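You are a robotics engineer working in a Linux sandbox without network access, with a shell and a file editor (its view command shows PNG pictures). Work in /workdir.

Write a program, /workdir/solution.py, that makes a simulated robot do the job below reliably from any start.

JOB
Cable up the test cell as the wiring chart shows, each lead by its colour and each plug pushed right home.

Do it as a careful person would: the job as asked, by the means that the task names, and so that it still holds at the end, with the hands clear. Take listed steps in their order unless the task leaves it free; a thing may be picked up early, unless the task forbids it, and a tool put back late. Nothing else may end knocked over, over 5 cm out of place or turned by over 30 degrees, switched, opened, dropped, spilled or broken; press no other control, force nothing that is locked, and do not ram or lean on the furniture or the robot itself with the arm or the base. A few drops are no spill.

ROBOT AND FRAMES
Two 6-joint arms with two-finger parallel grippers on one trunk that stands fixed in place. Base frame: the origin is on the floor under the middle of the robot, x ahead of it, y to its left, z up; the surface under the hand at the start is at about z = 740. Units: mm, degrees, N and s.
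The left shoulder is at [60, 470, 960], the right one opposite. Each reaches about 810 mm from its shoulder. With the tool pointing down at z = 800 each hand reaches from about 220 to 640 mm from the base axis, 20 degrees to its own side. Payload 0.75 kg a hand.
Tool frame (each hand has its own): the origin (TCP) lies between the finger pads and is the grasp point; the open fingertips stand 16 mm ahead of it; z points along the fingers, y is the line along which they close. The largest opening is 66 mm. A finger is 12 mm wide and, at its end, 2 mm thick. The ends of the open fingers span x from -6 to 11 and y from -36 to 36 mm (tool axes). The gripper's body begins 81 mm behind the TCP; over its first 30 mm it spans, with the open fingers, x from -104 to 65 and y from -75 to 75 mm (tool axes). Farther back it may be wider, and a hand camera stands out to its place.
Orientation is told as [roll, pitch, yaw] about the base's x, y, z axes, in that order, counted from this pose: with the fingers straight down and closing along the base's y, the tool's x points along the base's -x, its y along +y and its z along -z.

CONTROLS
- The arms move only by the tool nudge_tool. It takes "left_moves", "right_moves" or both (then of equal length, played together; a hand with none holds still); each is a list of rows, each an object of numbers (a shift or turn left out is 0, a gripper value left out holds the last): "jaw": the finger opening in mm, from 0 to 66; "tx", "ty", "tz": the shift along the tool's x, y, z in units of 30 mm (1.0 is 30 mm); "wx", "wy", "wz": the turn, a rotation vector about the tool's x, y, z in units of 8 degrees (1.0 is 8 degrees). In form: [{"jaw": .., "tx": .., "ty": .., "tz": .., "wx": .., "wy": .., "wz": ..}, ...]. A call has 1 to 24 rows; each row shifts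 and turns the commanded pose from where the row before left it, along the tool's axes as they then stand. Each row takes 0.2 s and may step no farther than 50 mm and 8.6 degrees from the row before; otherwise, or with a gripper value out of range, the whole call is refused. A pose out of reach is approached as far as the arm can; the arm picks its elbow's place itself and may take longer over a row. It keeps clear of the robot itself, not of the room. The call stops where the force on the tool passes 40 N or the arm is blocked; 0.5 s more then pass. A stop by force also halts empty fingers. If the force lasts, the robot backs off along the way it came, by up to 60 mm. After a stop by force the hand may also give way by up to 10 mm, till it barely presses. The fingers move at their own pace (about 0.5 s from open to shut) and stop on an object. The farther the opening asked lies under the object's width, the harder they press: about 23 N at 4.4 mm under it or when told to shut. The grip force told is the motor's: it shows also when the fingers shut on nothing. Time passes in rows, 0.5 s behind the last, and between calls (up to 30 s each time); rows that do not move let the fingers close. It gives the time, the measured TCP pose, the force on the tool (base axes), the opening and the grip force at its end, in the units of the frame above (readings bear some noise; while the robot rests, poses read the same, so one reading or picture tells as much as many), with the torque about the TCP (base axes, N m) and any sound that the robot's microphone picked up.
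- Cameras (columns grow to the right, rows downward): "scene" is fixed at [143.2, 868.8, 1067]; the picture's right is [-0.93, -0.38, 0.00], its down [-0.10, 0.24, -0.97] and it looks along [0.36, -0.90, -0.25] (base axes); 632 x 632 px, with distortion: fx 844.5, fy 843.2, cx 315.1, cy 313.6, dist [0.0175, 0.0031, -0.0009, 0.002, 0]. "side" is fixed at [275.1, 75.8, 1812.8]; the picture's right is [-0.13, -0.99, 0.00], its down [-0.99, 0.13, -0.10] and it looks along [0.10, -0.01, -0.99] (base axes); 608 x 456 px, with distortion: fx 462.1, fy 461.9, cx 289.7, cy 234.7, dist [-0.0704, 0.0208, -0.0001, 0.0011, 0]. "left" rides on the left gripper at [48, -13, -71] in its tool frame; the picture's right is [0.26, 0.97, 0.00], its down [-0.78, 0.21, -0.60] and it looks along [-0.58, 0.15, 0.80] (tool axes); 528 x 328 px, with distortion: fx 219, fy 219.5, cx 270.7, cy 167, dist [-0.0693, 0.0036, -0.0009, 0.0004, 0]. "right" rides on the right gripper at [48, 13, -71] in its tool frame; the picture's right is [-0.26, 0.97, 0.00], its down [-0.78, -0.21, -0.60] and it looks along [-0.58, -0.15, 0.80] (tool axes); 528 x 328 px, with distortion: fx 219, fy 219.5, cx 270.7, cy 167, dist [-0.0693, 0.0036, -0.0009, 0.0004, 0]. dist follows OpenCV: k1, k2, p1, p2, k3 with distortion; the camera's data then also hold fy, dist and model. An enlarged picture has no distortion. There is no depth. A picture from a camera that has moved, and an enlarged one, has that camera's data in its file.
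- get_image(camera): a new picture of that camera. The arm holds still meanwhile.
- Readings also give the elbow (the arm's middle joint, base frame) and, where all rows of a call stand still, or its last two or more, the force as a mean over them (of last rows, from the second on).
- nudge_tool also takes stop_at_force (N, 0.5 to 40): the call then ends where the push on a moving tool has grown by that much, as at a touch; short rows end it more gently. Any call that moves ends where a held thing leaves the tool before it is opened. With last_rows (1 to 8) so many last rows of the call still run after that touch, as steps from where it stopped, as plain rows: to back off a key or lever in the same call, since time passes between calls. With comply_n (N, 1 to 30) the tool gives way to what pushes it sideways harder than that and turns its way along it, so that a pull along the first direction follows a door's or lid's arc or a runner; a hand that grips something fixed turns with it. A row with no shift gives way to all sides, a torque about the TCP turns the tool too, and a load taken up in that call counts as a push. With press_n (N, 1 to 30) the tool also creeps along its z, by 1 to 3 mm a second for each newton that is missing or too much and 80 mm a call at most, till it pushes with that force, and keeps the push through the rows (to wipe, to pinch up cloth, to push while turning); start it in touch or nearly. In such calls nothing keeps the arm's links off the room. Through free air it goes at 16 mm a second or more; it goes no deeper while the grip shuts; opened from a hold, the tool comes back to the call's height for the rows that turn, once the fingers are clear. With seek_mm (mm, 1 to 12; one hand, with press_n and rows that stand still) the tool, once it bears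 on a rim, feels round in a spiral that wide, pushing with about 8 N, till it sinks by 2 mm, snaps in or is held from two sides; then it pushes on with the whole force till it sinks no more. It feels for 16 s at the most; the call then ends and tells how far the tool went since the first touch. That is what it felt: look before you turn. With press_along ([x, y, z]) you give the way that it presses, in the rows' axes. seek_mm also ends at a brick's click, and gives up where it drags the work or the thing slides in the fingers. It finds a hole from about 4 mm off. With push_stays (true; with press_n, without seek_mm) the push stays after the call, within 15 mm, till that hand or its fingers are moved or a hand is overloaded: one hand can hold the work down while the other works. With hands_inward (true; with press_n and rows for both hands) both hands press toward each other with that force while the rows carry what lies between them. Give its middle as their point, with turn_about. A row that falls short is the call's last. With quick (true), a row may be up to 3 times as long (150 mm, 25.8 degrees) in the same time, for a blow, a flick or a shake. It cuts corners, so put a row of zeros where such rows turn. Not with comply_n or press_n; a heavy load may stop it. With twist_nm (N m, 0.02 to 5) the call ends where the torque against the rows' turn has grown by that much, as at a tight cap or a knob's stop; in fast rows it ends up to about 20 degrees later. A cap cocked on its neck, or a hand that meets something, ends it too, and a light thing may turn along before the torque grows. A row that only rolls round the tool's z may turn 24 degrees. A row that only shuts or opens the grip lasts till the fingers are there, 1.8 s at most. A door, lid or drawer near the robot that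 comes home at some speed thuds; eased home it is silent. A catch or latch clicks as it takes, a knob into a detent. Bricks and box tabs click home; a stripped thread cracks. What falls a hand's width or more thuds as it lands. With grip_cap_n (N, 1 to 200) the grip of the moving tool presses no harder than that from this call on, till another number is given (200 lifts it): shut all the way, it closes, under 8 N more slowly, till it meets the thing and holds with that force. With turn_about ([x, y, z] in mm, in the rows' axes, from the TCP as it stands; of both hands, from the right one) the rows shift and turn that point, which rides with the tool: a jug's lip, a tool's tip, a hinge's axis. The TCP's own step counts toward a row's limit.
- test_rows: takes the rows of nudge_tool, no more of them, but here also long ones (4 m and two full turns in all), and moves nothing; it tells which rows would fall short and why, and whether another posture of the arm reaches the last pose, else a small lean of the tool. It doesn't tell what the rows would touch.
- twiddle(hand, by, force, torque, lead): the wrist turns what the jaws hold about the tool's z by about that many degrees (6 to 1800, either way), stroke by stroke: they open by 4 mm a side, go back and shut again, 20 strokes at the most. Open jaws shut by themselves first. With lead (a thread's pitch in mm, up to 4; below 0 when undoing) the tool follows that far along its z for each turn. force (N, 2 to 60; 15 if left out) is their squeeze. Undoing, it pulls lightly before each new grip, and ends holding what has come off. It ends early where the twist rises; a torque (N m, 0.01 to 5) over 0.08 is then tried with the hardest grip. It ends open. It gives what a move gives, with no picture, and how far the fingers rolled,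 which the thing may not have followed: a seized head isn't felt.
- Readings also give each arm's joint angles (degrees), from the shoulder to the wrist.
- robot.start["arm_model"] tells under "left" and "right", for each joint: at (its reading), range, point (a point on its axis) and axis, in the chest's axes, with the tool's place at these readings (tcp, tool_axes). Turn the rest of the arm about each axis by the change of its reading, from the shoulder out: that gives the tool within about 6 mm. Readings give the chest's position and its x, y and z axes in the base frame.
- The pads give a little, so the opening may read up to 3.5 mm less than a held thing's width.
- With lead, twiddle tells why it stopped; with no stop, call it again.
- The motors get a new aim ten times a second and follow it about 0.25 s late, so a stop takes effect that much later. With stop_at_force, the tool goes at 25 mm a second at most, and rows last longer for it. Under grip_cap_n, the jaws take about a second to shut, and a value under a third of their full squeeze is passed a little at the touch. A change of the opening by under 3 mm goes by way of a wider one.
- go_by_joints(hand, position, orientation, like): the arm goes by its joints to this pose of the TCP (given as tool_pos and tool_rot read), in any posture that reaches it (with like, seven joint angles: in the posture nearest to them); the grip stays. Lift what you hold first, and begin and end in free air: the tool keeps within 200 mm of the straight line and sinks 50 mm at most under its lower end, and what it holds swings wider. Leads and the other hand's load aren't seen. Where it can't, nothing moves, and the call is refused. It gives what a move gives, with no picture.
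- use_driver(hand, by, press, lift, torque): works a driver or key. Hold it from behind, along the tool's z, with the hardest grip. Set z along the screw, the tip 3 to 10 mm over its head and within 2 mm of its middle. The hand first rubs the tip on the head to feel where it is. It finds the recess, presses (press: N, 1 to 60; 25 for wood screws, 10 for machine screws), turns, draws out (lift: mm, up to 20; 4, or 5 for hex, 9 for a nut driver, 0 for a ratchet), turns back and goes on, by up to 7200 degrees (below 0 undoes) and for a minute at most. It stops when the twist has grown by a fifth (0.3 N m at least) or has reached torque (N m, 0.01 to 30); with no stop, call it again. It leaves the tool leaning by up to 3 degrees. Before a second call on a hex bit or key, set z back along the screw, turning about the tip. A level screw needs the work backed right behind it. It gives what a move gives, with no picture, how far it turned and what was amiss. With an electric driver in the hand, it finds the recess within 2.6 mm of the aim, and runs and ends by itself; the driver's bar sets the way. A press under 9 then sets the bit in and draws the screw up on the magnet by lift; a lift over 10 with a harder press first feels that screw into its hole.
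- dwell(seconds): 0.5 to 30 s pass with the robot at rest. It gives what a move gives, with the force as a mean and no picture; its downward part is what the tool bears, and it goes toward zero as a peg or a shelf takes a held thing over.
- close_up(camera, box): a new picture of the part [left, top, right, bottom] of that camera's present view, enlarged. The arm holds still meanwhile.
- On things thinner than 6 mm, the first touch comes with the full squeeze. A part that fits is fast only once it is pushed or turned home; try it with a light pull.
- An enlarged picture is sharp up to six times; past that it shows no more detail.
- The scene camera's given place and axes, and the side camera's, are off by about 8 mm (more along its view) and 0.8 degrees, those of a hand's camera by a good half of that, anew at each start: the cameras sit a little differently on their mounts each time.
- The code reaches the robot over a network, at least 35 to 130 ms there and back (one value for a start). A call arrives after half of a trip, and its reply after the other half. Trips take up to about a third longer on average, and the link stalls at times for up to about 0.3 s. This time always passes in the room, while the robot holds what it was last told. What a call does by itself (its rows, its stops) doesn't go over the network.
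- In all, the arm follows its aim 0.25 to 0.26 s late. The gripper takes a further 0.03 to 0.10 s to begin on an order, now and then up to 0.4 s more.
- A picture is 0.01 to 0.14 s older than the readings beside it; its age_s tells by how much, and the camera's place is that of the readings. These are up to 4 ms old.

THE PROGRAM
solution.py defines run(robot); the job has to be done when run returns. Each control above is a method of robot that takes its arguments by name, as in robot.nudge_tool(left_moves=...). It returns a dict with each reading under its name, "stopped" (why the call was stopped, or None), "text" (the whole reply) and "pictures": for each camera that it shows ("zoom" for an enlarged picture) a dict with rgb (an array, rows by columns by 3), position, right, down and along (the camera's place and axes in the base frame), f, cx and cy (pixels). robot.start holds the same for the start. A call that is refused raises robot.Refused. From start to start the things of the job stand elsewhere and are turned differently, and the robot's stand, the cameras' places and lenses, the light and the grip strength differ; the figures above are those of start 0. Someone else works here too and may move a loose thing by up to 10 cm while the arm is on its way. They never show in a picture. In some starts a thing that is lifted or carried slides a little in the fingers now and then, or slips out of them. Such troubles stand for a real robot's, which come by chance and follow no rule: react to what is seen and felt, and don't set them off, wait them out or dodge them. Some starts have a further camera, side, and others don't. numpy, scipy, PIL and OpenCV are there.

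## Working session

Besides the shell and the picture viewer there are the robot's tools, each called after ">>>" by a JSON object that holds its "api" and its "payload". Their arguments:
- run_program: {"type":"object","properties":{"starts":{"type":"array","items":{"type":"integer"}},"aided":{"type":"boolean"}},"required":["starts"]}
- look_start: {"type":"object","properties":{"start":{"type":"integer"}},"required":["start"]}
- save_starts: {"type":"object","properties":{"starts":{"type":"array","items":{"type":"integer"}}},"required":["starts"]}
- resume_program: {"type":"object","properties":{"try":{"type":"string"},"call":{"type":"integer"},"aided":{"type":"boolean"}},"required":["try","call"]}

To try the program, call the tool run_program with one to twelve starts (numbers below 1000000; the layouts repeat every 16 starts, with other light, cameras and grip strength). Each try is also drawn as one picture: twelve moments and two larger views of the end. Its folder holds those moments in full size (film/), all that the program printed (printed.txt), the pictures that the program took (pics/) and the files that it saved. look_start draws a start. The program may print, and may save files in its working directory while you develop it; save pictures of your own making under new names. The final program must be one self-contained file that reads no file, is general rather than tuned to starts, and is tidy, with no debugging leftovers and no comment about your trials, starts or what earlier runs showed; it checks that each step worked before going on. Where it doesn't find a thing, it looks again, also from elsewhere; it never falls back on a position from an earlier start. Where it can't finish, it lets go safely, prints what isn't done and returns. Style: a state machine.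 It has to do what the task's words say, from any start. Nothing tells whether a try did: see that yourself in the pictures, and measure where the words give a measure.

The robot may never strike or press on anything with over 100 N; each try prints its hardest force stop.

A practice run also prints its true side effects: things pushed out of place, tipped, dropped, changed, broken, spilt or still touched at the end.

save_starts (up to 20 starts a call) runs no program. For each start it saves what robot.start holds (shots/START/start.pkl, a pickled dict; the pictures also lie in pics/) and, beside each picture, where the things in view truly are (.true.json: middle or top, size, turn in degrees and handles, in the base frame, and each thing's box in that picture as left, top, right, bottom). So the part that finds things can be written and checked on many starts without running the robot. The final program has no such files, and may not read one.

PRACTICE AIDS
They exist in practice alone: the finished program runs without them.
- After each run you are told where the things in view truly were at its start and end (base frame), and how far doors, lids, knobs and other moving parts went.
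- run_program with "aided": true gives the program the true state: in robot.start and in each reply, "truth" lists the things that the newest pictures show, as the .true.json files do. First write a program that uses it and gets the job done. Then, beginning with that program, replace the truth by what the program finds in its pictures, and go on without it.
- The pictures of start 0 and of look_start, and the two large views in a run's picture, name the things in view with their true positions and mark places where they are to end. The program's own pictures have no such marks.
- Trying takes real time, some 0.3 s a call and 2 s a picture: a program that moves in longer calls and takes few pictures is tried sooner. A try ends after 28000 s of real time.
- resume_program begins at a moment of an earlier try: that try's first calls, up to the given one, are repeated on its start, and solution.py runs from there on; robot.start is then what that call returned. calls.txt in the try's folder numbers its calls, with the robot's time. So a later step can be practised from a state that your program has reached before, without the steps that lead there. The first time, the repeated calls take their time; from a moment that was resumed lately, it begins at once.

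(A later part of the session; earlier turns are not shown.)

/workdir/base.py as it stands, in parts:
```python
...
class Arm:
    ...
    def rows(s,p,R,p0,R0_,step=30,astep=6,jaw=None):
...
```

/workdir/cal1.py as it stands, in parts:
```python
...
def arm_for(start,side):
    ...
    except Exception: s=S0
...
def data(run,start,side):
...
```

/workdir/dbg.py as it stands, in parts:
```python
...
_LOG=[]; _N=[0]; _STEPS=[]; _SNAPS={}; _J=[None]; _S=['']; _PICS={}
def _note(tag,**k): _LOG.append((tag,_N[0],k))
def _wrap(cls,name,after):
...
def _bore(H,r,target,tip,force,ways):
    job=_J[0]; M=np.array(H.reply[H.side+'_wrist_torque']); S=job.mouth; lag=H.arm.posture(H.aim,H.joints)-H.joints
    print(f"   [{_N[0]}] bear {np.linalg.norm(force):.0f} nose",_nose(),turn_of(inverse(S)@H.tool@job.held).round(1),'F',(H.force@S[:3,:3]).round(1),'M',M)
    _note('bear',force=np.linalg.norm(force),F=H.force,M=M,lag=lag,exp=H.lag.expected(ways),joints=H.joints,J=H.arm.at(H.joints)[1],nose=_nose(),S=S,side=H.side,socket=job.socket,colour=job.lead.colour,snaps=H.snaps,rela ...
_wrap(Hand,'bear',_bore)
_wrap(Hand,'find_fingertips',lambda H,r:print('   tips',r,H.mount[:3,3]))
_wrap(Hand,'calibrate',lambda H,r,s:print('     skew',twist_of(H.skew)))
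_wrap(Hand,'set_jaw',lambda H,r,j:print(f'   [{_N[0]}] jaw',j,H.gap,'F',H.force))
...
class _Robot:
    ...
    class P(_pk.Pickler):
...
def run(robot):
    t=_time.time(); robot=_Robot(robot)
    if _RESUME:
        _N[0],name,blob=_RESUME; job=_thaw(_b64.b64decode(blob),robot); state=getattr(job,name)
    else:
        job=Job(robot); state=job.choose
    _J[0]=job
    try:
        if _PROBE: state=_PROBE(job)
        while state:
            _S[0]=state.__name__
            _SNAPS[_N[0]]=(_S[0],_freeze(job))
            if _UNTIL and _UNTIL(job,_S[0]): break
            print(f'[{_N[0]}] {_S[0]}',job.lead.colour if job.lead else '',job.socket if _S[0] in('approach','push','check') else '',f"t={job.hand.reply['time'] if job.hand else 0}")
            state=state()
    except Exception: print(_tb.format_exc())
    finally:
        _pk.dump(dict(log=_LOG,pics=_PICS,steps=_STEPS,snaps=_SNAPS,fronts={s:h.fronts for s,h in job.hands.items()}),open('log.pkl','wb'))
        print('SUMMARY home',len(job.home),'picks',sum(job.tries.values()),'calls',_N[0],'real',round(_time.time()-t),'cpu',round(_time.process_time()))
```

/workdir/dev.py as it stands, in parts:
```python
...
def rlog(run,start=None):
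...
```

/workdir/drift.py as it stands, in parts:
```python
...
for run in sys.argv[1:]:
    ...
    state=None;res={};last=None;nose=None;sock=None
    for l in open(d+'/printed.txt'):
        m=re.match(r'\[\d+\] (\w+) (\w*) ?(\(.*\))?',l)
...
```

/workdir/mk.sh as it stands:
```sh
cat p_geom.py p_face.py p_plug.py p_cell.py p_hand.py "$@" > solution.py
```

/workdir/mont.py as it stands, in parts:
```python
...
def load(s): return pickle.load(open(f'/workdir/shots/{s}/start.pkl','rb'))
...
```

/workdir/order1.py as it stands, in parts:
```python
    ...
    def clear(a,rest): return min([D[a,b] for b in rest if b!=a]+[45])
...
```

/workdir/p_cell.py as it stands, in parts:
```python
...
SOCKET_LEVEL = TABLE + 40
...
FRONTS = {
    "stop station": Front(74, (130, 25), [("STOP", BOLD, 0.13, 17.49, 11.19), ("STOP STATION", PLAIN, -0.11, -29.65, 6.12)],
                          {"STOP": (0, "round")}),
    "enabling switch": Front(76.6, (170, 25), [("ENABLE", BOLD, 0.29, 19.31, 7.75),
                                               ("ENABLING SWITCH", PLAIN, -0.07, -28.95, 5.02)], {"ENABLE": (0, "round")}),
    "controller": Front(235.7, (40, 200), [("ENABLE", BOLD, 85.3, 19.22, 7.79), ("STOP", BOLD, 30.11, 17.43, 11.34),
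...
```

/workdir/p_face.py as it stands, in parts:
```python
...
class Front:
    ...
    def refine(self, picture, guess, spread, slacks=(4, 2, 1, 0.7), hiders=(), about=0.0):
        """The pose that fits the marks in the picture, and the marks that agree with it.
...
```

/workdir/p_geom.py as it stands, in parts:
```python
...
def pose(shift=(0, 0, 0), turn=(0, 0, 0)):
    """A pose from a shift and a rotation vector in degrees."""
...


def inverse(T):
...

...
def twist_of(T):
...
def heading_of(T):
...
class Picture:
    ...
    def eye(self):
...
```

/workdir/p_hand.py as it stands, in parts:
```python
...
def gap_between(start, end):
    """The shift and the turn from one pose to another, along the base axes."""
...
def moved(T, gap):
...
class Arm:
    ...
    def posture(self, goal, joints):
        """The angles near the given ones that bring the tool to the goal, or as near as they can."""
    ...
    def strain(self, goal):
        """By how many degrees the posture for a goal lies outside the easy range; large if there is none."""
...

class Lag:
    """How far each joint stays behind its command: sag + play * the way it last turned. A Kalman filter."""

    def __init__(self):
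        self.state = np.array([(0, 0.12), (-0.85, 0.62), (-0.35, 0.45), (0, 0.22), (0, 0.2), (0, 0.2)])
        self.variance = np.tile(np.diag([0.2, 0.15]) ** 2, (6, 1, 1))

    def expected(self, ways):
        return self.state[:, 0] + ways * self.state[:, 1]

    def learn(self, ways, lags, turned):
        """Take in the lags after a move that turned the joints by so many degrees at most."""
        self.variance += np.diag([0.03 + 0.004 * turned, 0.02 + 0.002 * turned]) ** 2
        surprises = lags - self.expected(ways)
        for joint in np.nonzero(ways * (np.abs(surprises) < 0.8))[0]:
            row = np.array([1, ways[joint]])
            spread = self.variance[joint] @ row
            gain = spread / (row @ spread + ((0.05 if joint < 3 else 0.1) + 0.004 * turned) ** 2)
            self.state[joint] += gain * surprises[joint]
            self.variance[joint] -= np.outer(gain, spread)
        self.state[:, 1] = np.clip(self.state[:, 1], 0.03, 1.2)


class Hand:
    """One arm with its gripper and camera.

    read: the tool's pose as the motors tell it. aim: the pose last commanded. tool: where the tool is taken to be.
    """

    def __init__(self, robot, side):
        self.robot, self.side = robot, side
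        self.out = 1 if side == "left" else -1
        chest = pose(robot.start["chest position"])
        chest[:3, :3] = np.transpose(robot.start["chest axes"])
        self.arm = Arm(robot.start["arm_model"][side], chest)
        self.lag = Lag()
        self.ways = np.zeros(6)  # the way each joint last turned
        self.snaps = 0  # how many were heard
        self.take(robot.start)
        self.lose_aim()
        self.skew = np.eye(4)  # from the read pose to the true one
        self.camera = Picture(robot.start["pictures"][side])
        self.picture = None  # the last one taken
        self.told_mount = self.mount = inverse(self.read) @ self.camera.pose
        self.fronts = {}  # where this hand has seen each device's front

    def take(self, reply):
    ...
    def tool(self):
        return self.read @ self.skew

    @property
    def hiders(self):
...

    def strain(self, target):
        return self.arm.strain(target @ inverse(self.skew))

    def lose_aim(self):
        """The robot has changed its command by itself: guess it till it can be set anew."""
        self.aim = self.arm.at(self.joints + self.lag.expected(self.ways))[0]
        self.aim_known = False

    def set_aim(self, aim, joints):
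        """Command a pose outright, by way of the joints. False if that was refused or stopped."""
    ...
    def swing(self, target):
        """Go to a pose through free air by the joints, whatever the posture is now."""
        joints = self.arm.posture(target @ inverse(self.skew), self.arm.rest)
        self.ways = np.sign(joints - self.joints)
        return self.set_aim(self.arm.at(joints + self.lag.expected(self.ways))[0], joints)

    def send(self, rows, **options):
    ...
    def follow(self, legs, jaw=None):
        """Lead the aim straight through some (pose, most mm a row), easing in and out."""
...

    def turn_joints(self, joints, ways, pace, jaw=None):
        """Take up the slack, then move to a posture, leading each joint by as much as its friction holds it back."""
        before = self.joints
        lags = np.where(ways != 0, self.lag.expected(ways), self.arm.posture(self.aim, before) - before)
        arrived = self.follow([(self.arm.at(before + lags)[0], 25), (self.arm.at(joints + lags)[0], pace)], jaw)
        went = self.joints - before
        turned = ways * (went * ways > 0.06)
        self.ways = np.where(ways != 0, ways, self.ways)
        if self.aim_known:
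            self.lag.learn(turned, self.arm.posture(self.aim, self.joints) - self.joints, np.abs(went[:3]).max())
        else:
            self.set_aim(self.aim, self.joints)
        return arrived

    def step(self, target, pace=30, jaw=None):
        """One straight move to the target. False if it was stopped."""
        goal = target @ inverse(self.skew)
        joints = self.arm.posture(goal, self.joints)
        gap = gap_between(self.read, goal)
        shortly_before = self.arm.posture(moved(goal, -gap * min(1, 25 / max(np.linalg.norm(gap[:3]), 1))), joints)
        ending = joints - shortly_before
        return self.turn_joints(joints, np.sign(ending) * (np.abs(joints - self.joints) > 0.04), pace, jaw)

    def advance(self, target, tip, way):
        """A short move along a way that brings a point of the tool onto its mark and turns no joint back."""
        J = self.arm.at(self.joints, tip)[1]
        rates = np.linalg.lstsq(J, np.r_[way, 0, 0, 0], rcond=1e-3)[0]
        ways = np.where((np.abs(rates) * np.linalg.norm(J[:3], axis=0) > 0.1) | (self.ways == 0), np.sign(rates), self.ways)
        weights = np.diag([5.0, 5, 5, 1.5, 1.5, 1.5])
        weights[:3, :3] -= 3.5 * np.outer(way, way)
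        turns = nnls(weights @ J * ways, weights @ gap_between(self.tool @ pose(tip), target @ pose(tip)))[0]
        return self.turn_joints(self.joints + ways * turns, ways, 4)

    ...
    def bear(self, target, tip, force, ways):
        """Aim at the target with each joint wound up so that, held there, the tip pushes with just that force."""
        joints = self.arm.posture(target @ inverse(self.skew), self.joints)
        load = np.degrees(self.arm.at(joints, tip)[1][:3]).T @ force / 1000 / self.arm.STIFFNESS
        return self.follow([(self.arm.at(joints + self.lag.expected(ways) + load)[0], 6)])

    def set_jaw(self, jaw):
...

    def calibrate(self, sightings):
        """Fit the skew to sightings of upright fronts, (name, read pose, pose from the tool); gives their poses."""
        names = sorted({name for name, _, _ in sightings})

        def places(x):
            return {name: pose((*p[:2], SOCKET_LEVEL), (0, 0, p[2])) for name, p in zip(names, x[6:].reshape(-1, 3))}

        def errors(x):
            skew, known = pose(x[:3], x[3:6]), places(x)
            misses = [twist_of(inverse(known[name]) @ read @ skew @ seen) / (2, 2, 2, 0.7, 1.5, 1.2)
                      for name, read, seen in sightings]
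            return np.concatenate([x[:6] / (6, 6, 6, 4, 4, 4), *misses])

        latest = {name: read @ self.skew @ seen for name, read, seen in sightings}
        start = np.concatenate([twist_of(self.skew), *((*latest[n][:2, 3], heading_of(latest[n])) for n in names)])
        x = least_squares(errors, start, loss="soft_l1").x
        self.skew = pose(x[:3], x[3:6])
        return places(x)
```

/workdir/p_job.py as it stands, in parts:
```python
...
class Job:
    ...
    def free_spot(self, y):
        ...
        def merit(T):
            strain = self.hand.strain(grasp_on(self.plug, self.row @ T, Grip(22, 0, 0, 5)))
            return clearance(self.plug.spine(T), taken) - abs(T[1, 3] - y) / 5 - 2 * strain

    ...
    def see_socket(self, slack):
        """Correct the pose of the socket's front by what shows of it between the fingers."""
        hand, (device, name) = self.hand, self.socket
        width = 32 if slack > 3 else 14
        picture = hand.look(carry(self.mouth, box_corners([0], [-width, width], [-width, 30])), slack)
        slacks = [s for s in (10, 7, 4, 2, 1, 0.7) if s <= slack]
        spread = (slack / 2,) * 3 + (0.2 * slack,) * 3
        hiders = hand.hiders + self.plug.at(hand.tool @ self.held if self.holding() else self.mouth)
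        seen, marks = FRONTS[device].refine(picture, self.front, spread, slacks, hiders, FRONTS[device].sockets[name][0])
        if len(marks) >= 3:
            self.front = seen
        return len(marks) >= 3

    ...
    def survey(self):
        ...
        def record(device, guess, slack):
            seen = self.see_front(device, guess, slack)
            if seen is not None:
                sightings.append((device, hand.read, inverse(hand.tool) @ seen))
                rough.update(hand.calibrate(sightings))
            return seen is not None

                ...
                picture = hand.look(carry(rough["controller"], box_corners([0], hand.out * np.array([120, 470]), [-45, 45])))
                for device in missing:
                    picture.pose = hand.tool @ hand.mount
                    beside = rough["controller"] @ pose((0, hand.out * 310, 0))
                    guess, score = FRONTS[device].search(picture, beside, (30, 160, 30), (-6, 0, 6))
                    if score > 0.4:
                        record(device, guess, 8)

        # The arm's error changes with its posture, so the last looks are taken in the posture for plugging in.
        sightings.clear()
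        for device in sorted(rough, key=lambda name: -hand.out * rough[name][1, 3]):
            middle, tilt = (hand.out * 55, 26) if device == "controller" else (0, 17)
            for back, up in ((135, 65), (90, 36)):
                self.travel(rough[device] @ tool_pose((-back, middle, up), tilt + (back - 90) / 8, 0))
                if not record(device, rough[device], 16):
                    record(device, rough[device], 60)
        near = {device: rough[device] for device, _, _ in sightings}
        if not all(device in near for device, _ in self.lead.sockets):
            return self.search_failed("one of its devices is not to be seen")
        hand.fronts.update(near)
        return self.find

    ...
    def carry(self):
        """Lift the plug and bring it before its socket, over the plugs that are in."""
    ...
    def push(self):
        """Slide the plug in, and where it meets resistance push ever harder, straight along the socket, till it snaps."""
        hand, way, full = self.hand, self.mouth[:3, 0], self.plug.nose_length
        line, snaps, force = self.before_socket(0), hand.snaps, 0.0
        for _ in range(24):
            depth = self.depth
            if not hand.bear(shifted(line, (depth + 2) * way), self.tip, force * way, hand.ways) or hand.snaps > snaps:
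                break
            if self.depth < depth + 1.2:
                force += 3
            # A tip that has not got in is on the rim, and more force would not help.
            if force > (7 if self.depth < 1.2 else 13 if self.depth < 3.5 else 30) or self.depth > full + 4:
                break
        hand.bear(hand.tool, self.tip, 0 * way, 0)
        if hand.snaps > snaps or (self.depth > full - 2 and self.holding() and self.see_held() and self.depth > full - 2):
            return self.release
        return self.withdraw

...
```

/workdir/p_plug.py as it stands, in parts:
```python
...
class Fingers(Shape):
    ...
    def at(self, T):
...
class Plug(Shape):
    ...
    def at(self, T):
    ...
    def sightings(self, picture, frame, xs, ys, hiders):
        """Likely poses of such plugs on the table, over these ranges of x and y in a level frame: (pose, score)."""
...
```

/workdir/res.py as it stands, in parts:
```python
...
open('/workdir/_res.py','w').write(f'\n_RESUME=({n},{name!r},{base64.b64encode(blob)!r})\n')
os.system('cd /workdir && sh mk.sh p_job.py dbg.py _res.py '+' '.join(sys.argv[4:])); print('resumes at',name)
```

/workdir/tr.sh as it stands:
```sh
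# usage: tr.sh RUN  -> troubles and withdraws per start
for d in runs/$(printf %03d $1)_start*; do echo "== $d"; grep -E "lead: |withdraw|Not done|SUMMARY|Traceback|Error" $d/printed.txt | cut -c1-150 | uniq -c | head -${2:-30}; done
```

View /workdir/runs/024_start19/film.png

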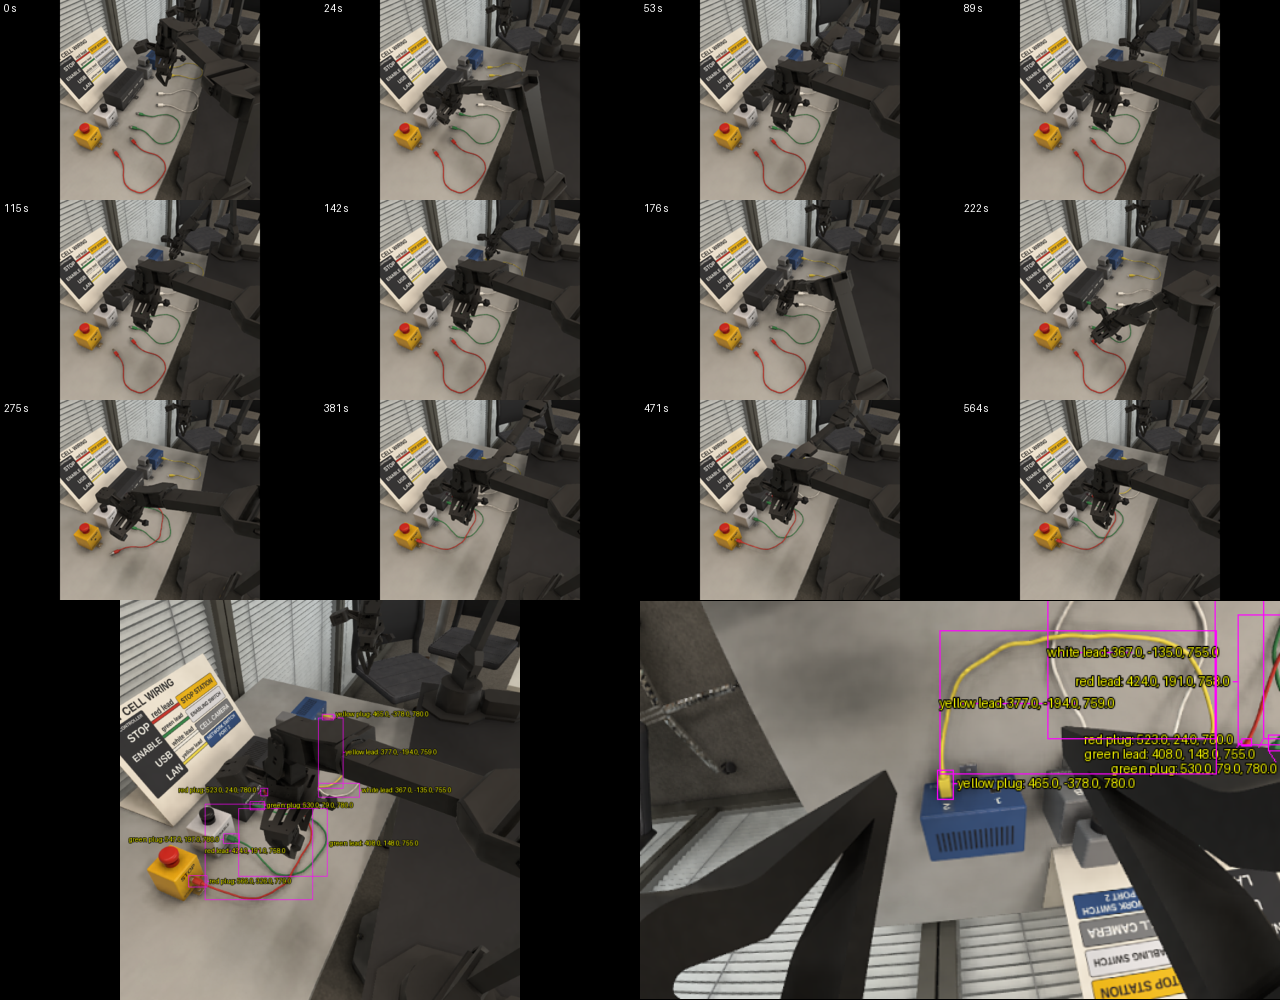

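```bash
cd /workdir && cat > lag2.py <<'E'
from cal1 import *
for run,start in ((23,9),(23,0),(23,8),(23,12),(20,2),(20,6)):
    L=rlog(run,start)
    for side in('left','right'):
        arm=arm_for(start,side); S=[s for s in L['steps'] if s['side']==side]; rows=[]
        for a,b in zip(S,S[1:]):
            lag=arm.posture(b['aim'],b['joints'])-b['joints']; went=b['joints']-a['joints']
            J=arm.at(b['joints'])[1]; rows.append((lag,b['ways']*(went*b['ways']>.3),J[2]))
        lag,w,lev=map(np.array,zip(*rows)); out=''
        for j in (0,1,2,4):
            k=w[:,j]!=0; l=np.degrees(lev[k,j])/1000; y=lag[k,j]
            def f(*cols):
                A=np.c_[cols]; c=np.linalg.lstsq(A,y,rcond=None)[0]; return c,np.std(y-A@c)
            c0,r0=f(np.ones(k.sum()),w[k,j]); c1,r1=f(np.ones(k.sum()),w[k,j],l) if j else (c0,r0); c2,r2=f(l,w[k,j],w[k,j]*l) if j else (c0,r0)
            out+=f' | j{j} {r0:.2f} {r1:.2f} {c1} {r2:.2f}'+(f' lev {l.min():.2f}..{l.max():.2f}' if j==1 else '')
        print(start,side[0],out)
E
python3 lag2.py
```

```text
9 l  | j0 0.12 0.12 [0.01 0.18] 0.12 | j1 0.17 0.15 [-0.21  0.69  1.48] 0.14 lev -0.59..-0.42 | j2 0.22 0.22 [-0.27  0.36  0.63] 0.22 | j4 0.19 0.19 [-0.04  0.2   0.33] 0.19
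9 r  | j0 0.11 0.11 [-0.02  0.2 ] 0.11 | j1 0.29 0.25 [-0.24  0.73  1.55] 0.22 lev -0.61..-0.33 | j2 0.25 0.24 [0.14 0.37 2.22] 0.24 | j4 0.23 0.23 [ 0.03  0.22 -1.54] 0.23
0 l  | j0 0.13 0.13 [0.07 0.18] 0.13 | j1 0.30 0.19 [0.61 0.72 3.32] 0.14 lev -0.62..-0.29 | j2 0.22 0.22 [-0.22  0.42  0.52] 0.22 | j4 0.27 0.27 [-0.1   0.26  0.12] 0.26
0 r  | j0 0.12 0.12 [-0.01  0.12] 0.12 | j1 0.28 0.21 [-0.03  0.78  1.91] 0.18 lev -0.61..-0.32 | j2 0.36 0.35 [0.14 0.34 2.54] 0.35 | j4 0.26 0.25 [-0.1   0.2   3.09] 0.25
8 l  | j0 0.29 0.29 [0.03 0.24] 0.29 | j1 0.31 0.25 [0.23 0.77 2.72] 0.22 lev -0.64..-0.28 | j2 0.50 0.50 [-0.01  0.52  1.02] 0.50 | j4 0.60 0.60 [-0.29  0.04  1.93] 0.61
8 r  | j0 0.12 0.12 [0.   0.13] 0.12 | j1 0.28 0.20 [0.01 0.7  2.27] 0.15 lev -0.61..-0.31 | j2 0.24 0.24 [-0.17  0.42  0.88] 0.24 | j4 0.21 0.21 [0.05 0.13 1.76] 0.21
12 l  | j0 0.29 0.29 [-0.1  0.2] 0.29 | j1 0.32 0.27 [0.15 0.78 2.82] 0.24 lev -0.64..-0.28 | j2 0.48 0.47 [-0.87  0.52 -1.55] 0.48 | j4 0.53 0.53 [-0.19  0.05  2.67] 0.53
12 r  | j0 0.10 0.10 [0.02 0.14] 0.10 | j1 0.35 0.22 [0.46 0.79 3.01] 0.21 lev -0.61..-0.30 | j2 0.28 0.27 [-0.88  0.46 -1.18] 0.29 | j4 0.24 0.23 [-0.02  0.17  3.78] 0.22
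2 l  | j0 0.13 0.13 [-0.08  0.1 ] 0.13 | j1 0.32 0.22 [0.68 0.85 3.73] 0.21 lev -0.63..-0.38 | j2 0.32 0.32 [-0.67  0.4  -1.08] 0.33 | j4 0.27 0.26 [0.07 0.23 2.43] 0.26
2 r  | j0 0.12 0.12 [-0.05  0.11] 0.12 | j1 0.25 0.16 [0.04 0.77 2.33] 0.13 lev -0.61..-0.33 | j2 0.23 0.23 [-0.03  0.39  1.46] 0.23 | j4 0.24 0.24 [0.01 0.21 0.79] 0.24
6 l  | j0 0.13 0.13 [0.1  0.12] 0.13 | j1 0.25 0.25 [-0.62  0.74  0.89] 0.23 lev -0.63..-0.38 | j2 0.39 0.36 [0.79 0.45 4.14] 0.37 | j4 0.27 0.27 [0.08 0.22 0.79] 0.27
6 r  | j0 0.12 0.12 [-0.14  0.11] 0.12 | j1 0.34 0.24 [0.16 0.72 2.54] 0.18 lev -0.61..-0.28 | j2 0.27 0.27 [-0.46  0.4   0.28] 0.28 | j4 0.26 0.26 [0.05 0.21 0.05] 0.27
```

```bash
cd /workdir && cat > lag3.py <<'E'
from cal1 import *
import os
if not os.path.exists('lagdata.pkl'):
  DD=[]
  for run,start in ((23,9),(23,0),(23,8),(23,12),(20,2),(20,4),(20,6),(20,0)):
    L=rlog(run,start)
    for side in('left','right'):
        arm=arm_for(start,side); S=[s for s in L['steps'] if s['side']==side]; rows=[]
        if run==23 and side=='left' and start in(8,12): S=[s for s in S if s['n']<430]
        for a,b in zip(S,S[1:]):
            lag=arm.posture(b['aim'],b['joints'])-b['joints']; went=b['joints']-a['joints']
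            asked=arm.posture(b['target']@inverse(b['tool'])@b['read'],b['joints'])-a['joints']
            rows.append(dict(lag=lag,went=went,asked=asked,ways=b['ways'],J=arm.at(b['joints'])[1],state=b['state'],kind=b['kind'],gap=b['n']-a['n'],prev=a['state']))
        DD.append(rows)
  pickle.dump(DD,open('lagdata.pkl','wb'))
DD=pickle.load(open('lagdata.pkl','rb'))
def replay(lever,mode,q=(.03,.004,.02,.002),r=(.05,.1,.004),l0=0.55,off=0):
    err={'align':[],'big':[],'grasp':[]}
    for rows in DD:
        st=np.array([(0, 0.12), (-0.85, 0.62), (-0.35, 0.45), (0, 0.22), (0, 0.2), (0, 0.2)]); V=np.tile(np.diag([0.2, 0.15]) ** 2, (6, 1, 1))
        if lever: st[1]=(-1.15,.8)
        for d in rows:
            sc=np.ones((6,2)); w=d['ways']; turned=np.abs(d['went'][:3]).max()
            if lever: l=-np.degrees(d['J'][2,1])/1000/l0; sc[1]=(l,(l+off)/(1+off))
            R=sc*np.c_[np.ones(6),w]; sur=d['lag']-(R*st).sum(1); mv=d['went']*w>.06
            if d['prev']!='push':
                e=d['J'][:3]@(sur*(mv|(d['asked']*w>.06)))
                if d['state']=='align' and d['kind']=='adv': err['align'].append(e)
                if d['state']=='grasp': err['grasp'].append(e)
                if turned>12: err['big'].append(e)
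            V+=np.diag([q[0]+q[1]*turned,q[2]+q[3]*turned])**2
            if mode=='gate': use=mv&(np.abs(sur)<.8)
            if mode=='wide': use=mv&(np.abs(sur)<.8+.03*turned)
            if mode=='clip': use=mv; sur=np.clip(sur,-.5-.03*turned,.5+.03*turned)
            if mode=='clipstuck': use=mv|(d['asked']*w>.4); sur=np.clip(sur,-.5-.03*turned,.5+.03*turned)
            for j in np.nonzero(use)[0]:
                s=V[j]@R[j]; g=s/(R[j]@s+((r[0] if j<3 else r[1])+r[2]*turned)**2); st[j]+=g*sur[j]; V[j]-=np.outer(g,s)
            st[:,1]=np.clip(st[:,1],.03,1.2)
    return ' '.join(f"{k} {np.sqrt((np.array(e)**2).mean(0))} med {np.median(np.abs(e),0)} max {np.abs(e).max():.1f} |" for k,e in err.items())
for lever in(0,1):
    for mode in('gate','wide','clip','clipstuck'): print(lever,mode.ljust(9),replay(lever,mode))
print('off',replay(1,'clipstuck',off=.5)); print('off',replay(1,'clipstuck',off=50))
print('q',replay(1,'clipstuck',q=(.03,.002,.02,.001)))
print('q',replay(1,'clipstuck',q=(.02,.002,.01,.001)))
print('q',replay(1,'clipstuck',q=(.02,.002,.01,.001),r=(.05,.1,.01)))
E
python3 lag3.py
```

```text
0 gate      align [0.83 0.83 0.89] med [0.5  0.52 0.44] max 4.1 | big [1.37 1.39 2.53] med [0.79 0.85 1.24] max 10.6 | grasp [1.43 1.26 1.65] med [0.8  0.73 0.76] max 12.0 |
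0 wide      align [0.8  0.81 0.82] med [0.5  0.52 0.44] max 3.7 | big [1.3  1.37 2.48] med [0.79 0.85 1.23] max 10.6 | grasp [1.33 1.27 1.61] med [0.77 0.75 0.72] max 12.0 |
0 clip      align [0.76 0.77 0.72] med [0.5  0.49 0.44] max 3.6 | big [1.29 1.37 2.41] med [0.79 0.85 1.21] max 10.0 | grasp [1.34 1.26 1.62] med [0.76 0.71 0.74] max 12.0 |
0 clipstuck align [0.76 0.77 0.72] med [0.5  0.5  0.44] max 3.6 | big [1.29 1.37 2.41] med [0.79 0.85 1.21] max 10.0 | grasp [1.34 1.26 1.62] med [0.76 0.69 0.74] max 12.0 |
1 gate      align [0.83 0.83 0.88] med [0.5  0.51 0.4 ] max 4.1 | big [1.33 1.34 1.56] med [0.8  0.8  0.94] max 10.6 | grasp [1.42 1.26 1.61] med [0.79 0.73 0.7 ] max 12.2 |
1 wide      align [0.8  0.8  0.81] med [0.5  0.52 0.4 ] max 3.9 | big [1.28 1.33 1.57] med [0.79 0.82 0.94] max 10.6 | grasp [1.34 1.26 1.58] med [0.8  0.76 0.7 ] max 12.2 |
1 clip      align [0.75 0.76 0.7 ] med [0.5  0.48 0.41] max 3.5 | big [1.27 1.33 1.53] med [0.79 0.81 0.93] max 9.0 | grasp [1.34 1.25 1.58] med [0.75 0.72 0.71] max 12.2 |
1 clipstuck align [0.76 0.77 0.71] med [0.49 0.48 0.42] max 3.5 | big [1.27 1.33 1.53] med [0.8  0.81 0.93] max 9.0 | grasp [1.34 1.25 1.58] med [0.75 0.71 0.7 ] max 12.2 |
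off align [0.75 0.76 0.7 ] med [0.49 0.48 0.41] max 3.7 | big [1.27 1.32 1.55] med [0.78 0.82 0.86] max 9.0 | grasp [1.33 1.25 1.58] med [0.74 0.71 0.65] max 12.2 |
off align [0.75 0.76 0.7 ] med [0.48 0.48 0.39] max 3.9 | big [1.27 1.32 1.81] med [0.75 0.83 0.99] max 9.0 | grasp [1.33 1.25 1.62] med [0.74 0.73 0.72] max 12.4 |
q align [0.76 0.76 0.71] med [0.49 0.5  0.38] max 3.2 | big [1.24 1.26 1.49] med [0.76 0.76 0.9 ] max 8.7 | grasp [1.31 1.22 1.57] med [0.76 0.71 0.72] max 12.6 |
q align [0.74 0.74 0.68] med [0.47 0.48 0.38] max 3.1 | big [1.22 1.22 1.46] med [0.75 0.75 0.88] max 8.4 | grasp [1.28 1.19 1.56] med [0.76 0.65 0.67] max 12.6 |
q align [0.76 0.73 0.73] med [0.49 0.45 0.39] max 3.7 | big [1.22 1.18 1.46] med [0.76 0.74 0.88] max 8.4 | grasp [1.26 1.2  1.6 ] med [0.71 0.67 0.69] max 13.3 |
```

```bash
cd /workdir && cp p_hand.py p_hand_024.py && cp p_job.py p_job_024.py && python3 - <<'E'
def sub(f,a,b):
    s=open(f).read(); assert s.count(a)==1,(f,a,s.count(a)); open(f,'w').write(s.replace(a,b))
def between(f,a,b,new):
    s=open(f).read(); i=s.index(a); j=s.index(b,i) if b else len(s); open(f,'w').write(s[:i]+new+s[j:])
f='p_hand.py'
between(f,'class Lag:','class Hand:','''class Lag:
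    """How far each joint stays behind its command: sag + play * the way it last turned. A Kalman filter."""

    def __init__(self, arm):
        self.arm = arm
        self.state = np.array([(0, 0.12), (-1.15, 0.8), (-0.35, 0.42), (0, 0.22), (0, 0.2), (0, 0.2)])
        self.variance = np.tile(np.diag([0.2, 0.15]) ** 2, (6, 1, 1))

    def terms(self, joints, ways):
        terms = np.c_[np.ones(6), ways]
        terms[1] *= abs(self.arm.at(joints)[1][2, 1]) / np.radians(550)  # the shoulder's load grows with the reach
        return terms

    def expected(self, joints, ways):
        return (self.terms(joints, ways) * self.state).sum(1)

    def learn(self, joints, ways, lags, turned):
        """Take in the lags after a move that turned the joints by so many degrees at most."""
        self.variance += np.diag([0.02 + 0.002 * turned, 0.01 + 0.001 * turned]) ** 2
        terms, most = self.terms(joints, ways), 0.5 + 0.03 * turned
        surprises = np.clip(lags - self.expected(joints, ways), -most, most)
        for joint in np.nonzero(ways)[0]:
            spread = self.variance[joint] @ terms[joint]
            gain = spread / (terms[joint] @ spread + ((0.05 if joint < 3 else 0.1) + 0.006 * turned) ** 2)
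            self.state[joint] += gain * surprises[joint]
            self.variance[joint] -= np.outer(gain, spread)
        self.state[:, 1] = np.clip(self.state[:, 1], 0.03, 1.2)


''')
sub(f,'''    read: the tool's pose as the motors tell it. aim: the pose last commanded. tool: where the tool is taken to be.
''','''    read, joints: as the motors tell them. aim: the pose last commanded. tool: where the tool is taken to be.
''')
sub(f,'''        self.lag = Lag()
        self.ways = np.zeros(6)  # the way each joint last turned
        self.snaps = 0  # how many were heard
        self.take(robot.start)
        self.lose_aim()
        self.skew = np.eye(4)  # from the read pose to the true one
''','''        self.lag = Lag(self.arm)
        self.ways = np.zeros(6)  # the way each joint last turned
        self.zeros = np.zeros(6)  # from the read angles to the true ones
        self.skew = np.eye(4)  # how the gripper truly sits on the wrist
        self.snaps = 0  # how many were heard
        self.take(robot.start)
        self.lose_aim()
''')
sub(f,'''        return self.read @ self.skew

''','''        return self.arm.at(self.joints + self.zeros)[0] @ self.skew

''')
sub(f,'''    def strain(self, target):
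        return self.arm.strain(target @ inverse(self.skew))
''','''    def posture(self, target, near):
        """What the joints read when the tool is truly at the target."""
        return self.arm.posture(target @ inverse(self.skew), near + self.zeros) - self.zeros

    def rates(self, joints, tip):
        """How a point of the tool truly moves and turns with each joint."""
        return self.arm.at(joints + self.zeros, carry(self.skew, tip))[1]

    def aim_for(self, joints, ways):
        """The command that brings the joints to these angles when they come those ways."""
        return self.arm.at(joints + self.lag.expected(joints, ways))[0]
''')
sub(f,'self.aim = self.arm.at(self.joints + self.lag.expected(self.ways))[0]','self.aim = self.aim_for(self.joints, self.ways)')
sub(f,'''        joints = self.arm.posture(target @ inverse(self.skew), self.arm.rest)
        self.ways = np.sign(joints - self.joints)
        return self.set_aim(self.arm.at(joints + self.lag.expected(self.ways))[0], joints)
''','''        joints = self.posture(target, self.arm.rest)
        self.ways = np.sign(joints - self.joints)
        return self.set_aim(self.aim_for(joints, self.ways), joints)
''')
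between(f,'    def turn_joints(','    def advance(','''    def turn_joints(self, joints, ways, pace, jaw=None):
        """Take up the slack, then move to a posture, leading each joint by as much as its friction holds it back."""
        before, resting = self.joints, self.arm.posture(self.aim, self.joints) - self.joints
        taut, end = (self.arm.at(q + np.where(ways != 0, self.lag.expected(q, ways), resting))[0] for q in (before, joints))
        arrived = self.follow([(taut, 25), (end, pace)], jaw)
        went = self.joints - before
        driven = ways * ((went * ways > 0.06) | ((joints - before) * ways > 0.4))
        self.ways = np.where(ways != 0, ways, self.ways)
        if self.aim_known:
            self.lag.learn(self.joints, driven, self.arm.posture(self.aim, self.joints) - self.joints, np.abs(went[:3]).max())
        else:
            self.set_aim(self.aim, self.joints)
        return arrived

    def step(self, target, pace=30, jaw=None):
        """One straight move to the target. False if it was stopped."""
        joints = self.posture(target, self.joints)
        gap = gap_between(self.tool, target)
        shortly_before = self.posture(moved(target, -gap * min(1, 25 / max(np.linalg.norm(gap[:3]), 1))), joints)
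        ways = np.sign(joints - shortly_before) * (np.abs(joints - self.joints) > 0.04)
        return self.turn_joints(joints, ways, pace, jaw)

''')
sub(f,'J = self.arm.at(self.joints, tip)[1]','J = self.rates(self.joints, tip)')
sub(f,'''        joints = self.arm.posture(target @ inverse(self.skew), self.joints)
        load = np.degrees(self.arm.at(joints, tip)[1][:3]).T @ force / 1000 / self.arm.STIFFNESS
        return self.follow([(self.arm.at(joints + self.lag.expected(ways) + load)[0], 6)])
''','''        joints = self.posture(target, self.joints)
        wound = np.degrees(self.rates(joints, tip)[:3]).T @ force / 1000 / self.arm.STIFFNESS
        return self.follow([(self.aim_for(joints + wound, ways), 6)])
''')
between(f,'    def calibrate(',None,'''    def calibrate(self, sightings):
        """Fit the arm's errors to sightings of upright fronts, (name, joints, pose from the tool); gives their poses."""
        latest = {name: self.arm.at(joints + self.zeros)[0] @ self.skew @ seen for name, joints, seen in sightings}

        def unpack(x):
            places = {name: pose((*p[:2], SOCKET_LEVEL), (0, 0, p[2])) for name, p in zip(latest, x[12:].reshape(-1, 3))}
            return x[:6], pose(x[6:9], x[9:12]), places

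        def errors(x):
            zeros, skew, places = unpack(x)
            misses = [twist_of(inverse(places[name]) @ self.arm.at(joints + zeros)[0] @ skew @ seen)
                      / (1, 0.6, 0.6, 0.4, 1, 0.6) for name, joints, seen in sightings]
            return np.concatenate([x[:12] / (1, 1, 1, 3, 3, 3, 3, 3, 3, 1, 1, 1), *misses])

        start = np.concatenate([self.zeros, twist_of(self.skew), *((*T[:2, 3], heading_of(T)) for T in latest.values())])
        self.zeros, self.skew, places = unpack(least_squares(errors, start, loss="soft_l1").x)
        return places
''')
f='p_job.py'
s=open(f).read().replace('hand.strain(','hand.arm.strain('); open(f,'w').write(s)
sub(f,'sightings.append((device, hand.read, inverse(hand.tool) @ seen))','sightings.append((device, hand.joints, inverse(hand.tool) @ seen))')
sub(f,'''        # The arm's error changes with its posture, so the last looks are taken in the posture for plugging in.
        sightings.clear()
''','''        # The last looks are taken from close by, in the posture for plugging in.
        far = len(sightings)
''')
sub(f,'for device, _, _ in sightings}','for device, _, _ in sightings[far:]}')
sub(f,'hand.bear(hand.tool, self.tip, 0 * way, 0)','hand.bear(hand.tool, self.tip, np.zeros(3), np.zeros(6))')
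f='dbg.py'
sub(f,"exp=H.lag.expected(ways)","exp=H.lag.expected(H.joints,ways)")
sub(f,"relax=np.isscalar(ways)","relax=not np.any(ways)")
sub(f,"print('     skew',twist_of(H.skew))","print('     skew',twist_of(H.skew),H.zeros)")
E
grep -n "skew\|\.read" p_hand.py p_job.py; sh mk.sh p_job.py dbg.py && python3 - <<'E'
import sys; sys.path.insert(0,'/workdir')
from cal1 import *
import time
class R: pass
for start,side in((9,'left'),(9,'right'),(0,'left')):
    r=R(); r.start=pickle.load(open(f'shots/{start}/start.pkl','rb')); H=Hand(r,side); D=[d for d in data(23,start,side) if d['state']=='survey'][:9]; S=[]
    for d in D:
        pred=H.arm.at(d['joints']+H.zeros)[0]@H.skew@d['rel']
        e=twist_of(inverse(P[d['name']])@pred) if S and d['name'] in P else None
        S.append((d['name'],d['joints'],d['rel'])); t=time.time(); P=H.calibrate(S); print(d['name'][:6],e,H.zeros,twist_of(H.skew),round(time.time()-t,2))
E
```

```text
p_hand.py:115:        self.skew = np.eye(4)  # how the gripper truly sits on the wrist
p_hand.py:121:        self.told_mount = self.mount = inverse(self.read) @ self.camera.pose
p_hand.py:127:        self.read = pose(reply[f"{self.side}_tool_pos"], turn) @ FINGERS_DOWN
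p_hand.py:128:        self.joints = self.arm.posture(self.read, np.array(reply[f"{self.side}_joint angles"])[self.arm.turning])
p_hand.py:136:        return self.arm.at(self.joints + self.zeros)[0] @ self.skew
p_hand.py:144:        return self.arm.posture(target @ inverse(self.skew), near + self.zeros) - self.zeros
p_hand.py:148:        return self.arm.at(joints + self.zeros, carry(self.skew, tip))[1]
p_hand.py:266:            if np.linalg.norm(picture.eye - (self.read @ self.told_mount)[:3, 3]) < 1.5:
p_hand.py:283:        latest = {name: self.arm.at(joints + self.zeros)[0] @ self.skew @ seen for name, joints, seen in sightings}
p_hand.py:290:            zeros, skew, places = unpack(x)
p_hand.py:291:            misses = [twist_of(inverse(places[name]) @ self.arm.at(joints + zeros)[0] @ skew @ seen)
p_hand.py:295:        start = np.concatenate([self.zeros, twist_of(self.skew), *((*T[:2, 3], heading_of(T)) for T in latest.values())])
p_hand.py:296:        self.zeros, self.skew, places = unpack(least_squares(errors, start, loss="soft_l1").x)
p_job.py:453:                return self.trouble("the plug sits askew in the fingers", self.put_down)
p_job.py:469:                    return self.trouble("the plug sits askew in the fingers", self.put_down)
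contro None [ 0.    0.15  0.1   2.25 -1.04  0.07] [ 0.09  0.    0.08  0.    0.22 -0.01] 0.07
enabli None [ 0.   -0.05  0.36  5.07  3.07  2.28] [-0.46  0.03 -0.06  0.75 -0.19 -0.21] 0.19
stop s None [-0.   -0.11  0.3   5.47  3.37  2.25] [-0.54  0.02 -0.2   0.82 -0.25 -0.2 ] 0.09
stop s [-0.39 -0.22 -1.08  0.13 -0.18 -0.24] [-0.   -0.38  0.75  5.39  3.09  2.32] [-0.28  0.27 -1.17  0.78 -0.19 -0.21] 0.13
stop s [ 0.53 -1.05 -0.27 -0.08 -0.07 -0.14] [ 0.   -0.45  0.98  5.16  2.86  2.2 ] [-0.43  0.15 -1.6   0.93 -0.11 -0.2 ] 0.21
enabli [ 0.72 -0.45 -0.3  -0.02  0.45 -0.04] [ 0.   -0.42  1.02  5.14  2.8   2.37] [-0.13  0.2  -1.83  0.85 -0.26 -0.21] 0.17
enabli [ 0.34 -0.6  -0.54 -0.11  0.42 -0.05] [-0.   -0.5   1.12  5.04  2.72  2.36] [ 0.37  0.09 -1.82  0.86 -0.25 -0.21] 0.21
contro [ 0.06  0.28 -0.5  -0.23 -0.03  0.04] [-0.   -0.53  1.22  5.04  2.69  2.35] [-0.24  0.43 -1.79  0.87 -0.32 -0.21] 0.26
enabli [-0.67  0.33 -0.37  0.13 -0.02 -0.05] [-0.   -0.47  1.16  5.06  2.69  2.41] [-0.21  0.32 -1.88  0.85 -0.37 -0.21] 0.28
contro None [-0.   -0.14 -0.12  1.8  -1.6   1.04] [-0.04  0.   -0.03 -0.08  0.21  0.11] 0.05
cell c None [-0.   -0.37  0.18  2.38 -0.67  1.51] [-0.13  0.07  0.68 -0.48  0.14  0.15] 0.1
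networ None [-0.   -0.49  0.17  2.71 -0.44  1.44] [-0.24  0.08  0.63 -0.58  0.18  0.15] 0.12
networ [-1.78 -0.59  0.92  0.07 -0.37 -0.16] [ 0.   -0.18 -0.24  3.05  0.24  1.82] [-0.87  0.11  0.69 -0.65  0.17  0.18] 0.19
networ [-0.4   0.06  0.4  -0.11 -0.18 -0.13] [-0.   -0.07 -0.4   3.15  0.4   1.74] [-1.14  0.07  0.82 -0.79  0.17  0.17] 0.18
cell c [-0.51 -0.36 -1.41 -0.08  0.8   0.24] [ 0.   -0.3  -0.25  3.07  0.19  1.65] [-0.52 -0.03  1.43 -0.6   0.21  0.16] 0.19
cell c [-0.64  0.1  -0.75 -0.02  0.77  0.05] [-0.   -0.47 -0.11  2.98 -0.02  1.62] [-0.34  0.03  1.8  -0.42  0.26  0.16] 0.21
contro [-0.01 -1.04  0.22  0.04  0.01 -0.44] [-0.   -0.46 -0.14  3.17 -0.01  1.47] [-0.83  0.22  2.   -0.44  0.1   0.15] 0.27
contro [-0.22 -0.05 -0.11 -0.01  0.13 -0.25] [ 0.   -0.47 -0.14  3.17 -0.03  1.45] [-0.9   0.26  2.14 -0.41  0.1   0.15] 0.29
contro None [ 0.   -0.04 -0.01  1.95 -0.98  0.13] [-0.06 -0.   -0.05  0.01  0.26 -0.01] 0.08
enabli None [ 0.   -0.19  0.05  2.81 -0.51  0.14] [-0.32 -0.   -0.17  0.27 -0.16 -0.02] 0.07
stop s None [-0.   -0.21  0.04  2.95 -0.42  0.13] [-0.36 -0.   -0.22  0.29 -0.2  -0.02] 0.08
stop s [ 0.43 -0.86  0.31  0.03 -0.1   0.06] [-0.   -0.08 -0.02  2.67 -0.58  0.08] [-0.6  -0.05 -0.17  0.47 -0.1  -0.01] 0.16
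stop s [ 0.66 -0.98  0.25  0.   -0.14 -0.03] [ 0.   -0.02  0.01  2.5  -0.7  -0.04] [-0.83  0.01 -0.31  0.63 -0.06  0.  ] 0.23
enabli [ 0.14  0.47 -1.25  0.25  0.45  0.2 ] [-0.   -0.12  0.01  2.54 -0.65 -0.13] [ 0.05  0.07 -0.12  0.66 -0.07  0.01] 0.16
enabli [ 0.27 -0.34 -0.69  0.09  0.44  0.02] [ 0.   -0.24  0.07  2.5  -0.67 -0.22] [ 0.78 -0.08  0.07  0.71 -0.02  0.02] 0.27
contro [-1.14  0.33 -1.42 -0.06 -0.06  0.36] [ 0.   -0.47  0.19  2.52 -0.73 -0.29] [0.18 0.73 1.5  0.64 0.15 0.03] 0.25
contro [-0.71 -0.4  -0.59 -0.14  0.12  0.13] [ 0.   -0.58  0.23  2.47 -0.76 -0.34] [0.12 0.96 2.05 0.63 0.28 0.04] 0.27
```

```bash
cd /workdir && python3 - <<'E'
def sub(f,a,b):
    s=open(f).read(); assert s.count(a)==1,(f,a,s.count(a)); open(f,'w').write(s.replace(a,b))
sub('p_job.py','''        spread = (slack / 2,) * 3 + (0.2 * slack,) * 3
''','')
sub('p_job.py','''        seen, marks = FRONTS[device].refine(picture, self.front, spread, slacks, hiders, FRONTS[device].sockets[name][0])
''','''        seen, marks = FRONTS[device].refine(picture, self.front, (1, 1, 1, 0.4, 0.4, 0.4), slacks, hiders,
                                            FRONTS[device].sockets[name][0])
''')
sub('dbg.py','''def _note(tag''','''import builtins as _bi
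_TXT=open('log.txt','w')
def print(*a):
    t=' '.join(map(str,a)); _TXT.write(t+'\\n'); _TXT.flush()
    if any(w in t for w in('lead: ','Not done','SUMMARY','Traceback','refused')): _bi.print(f'[{_N[0]}]',t)
def _note(tag''')
sub('dbg.py',"'picks',sum(job.tries.values())","'picks',sum(job.tries.values()),'pushes',sum(1 for t,n,k in _LOG if t=='bear' and k['relax'])")
E
sed -i 's/printed.txt/log.txt/' tr.sh drift.py; sh mk.sh p_job.py dbg.py && cd /tmp && python3 -c "import sys; sys.path.insert(0,'/workdir'); import solution"
```

```text
(no output)
```

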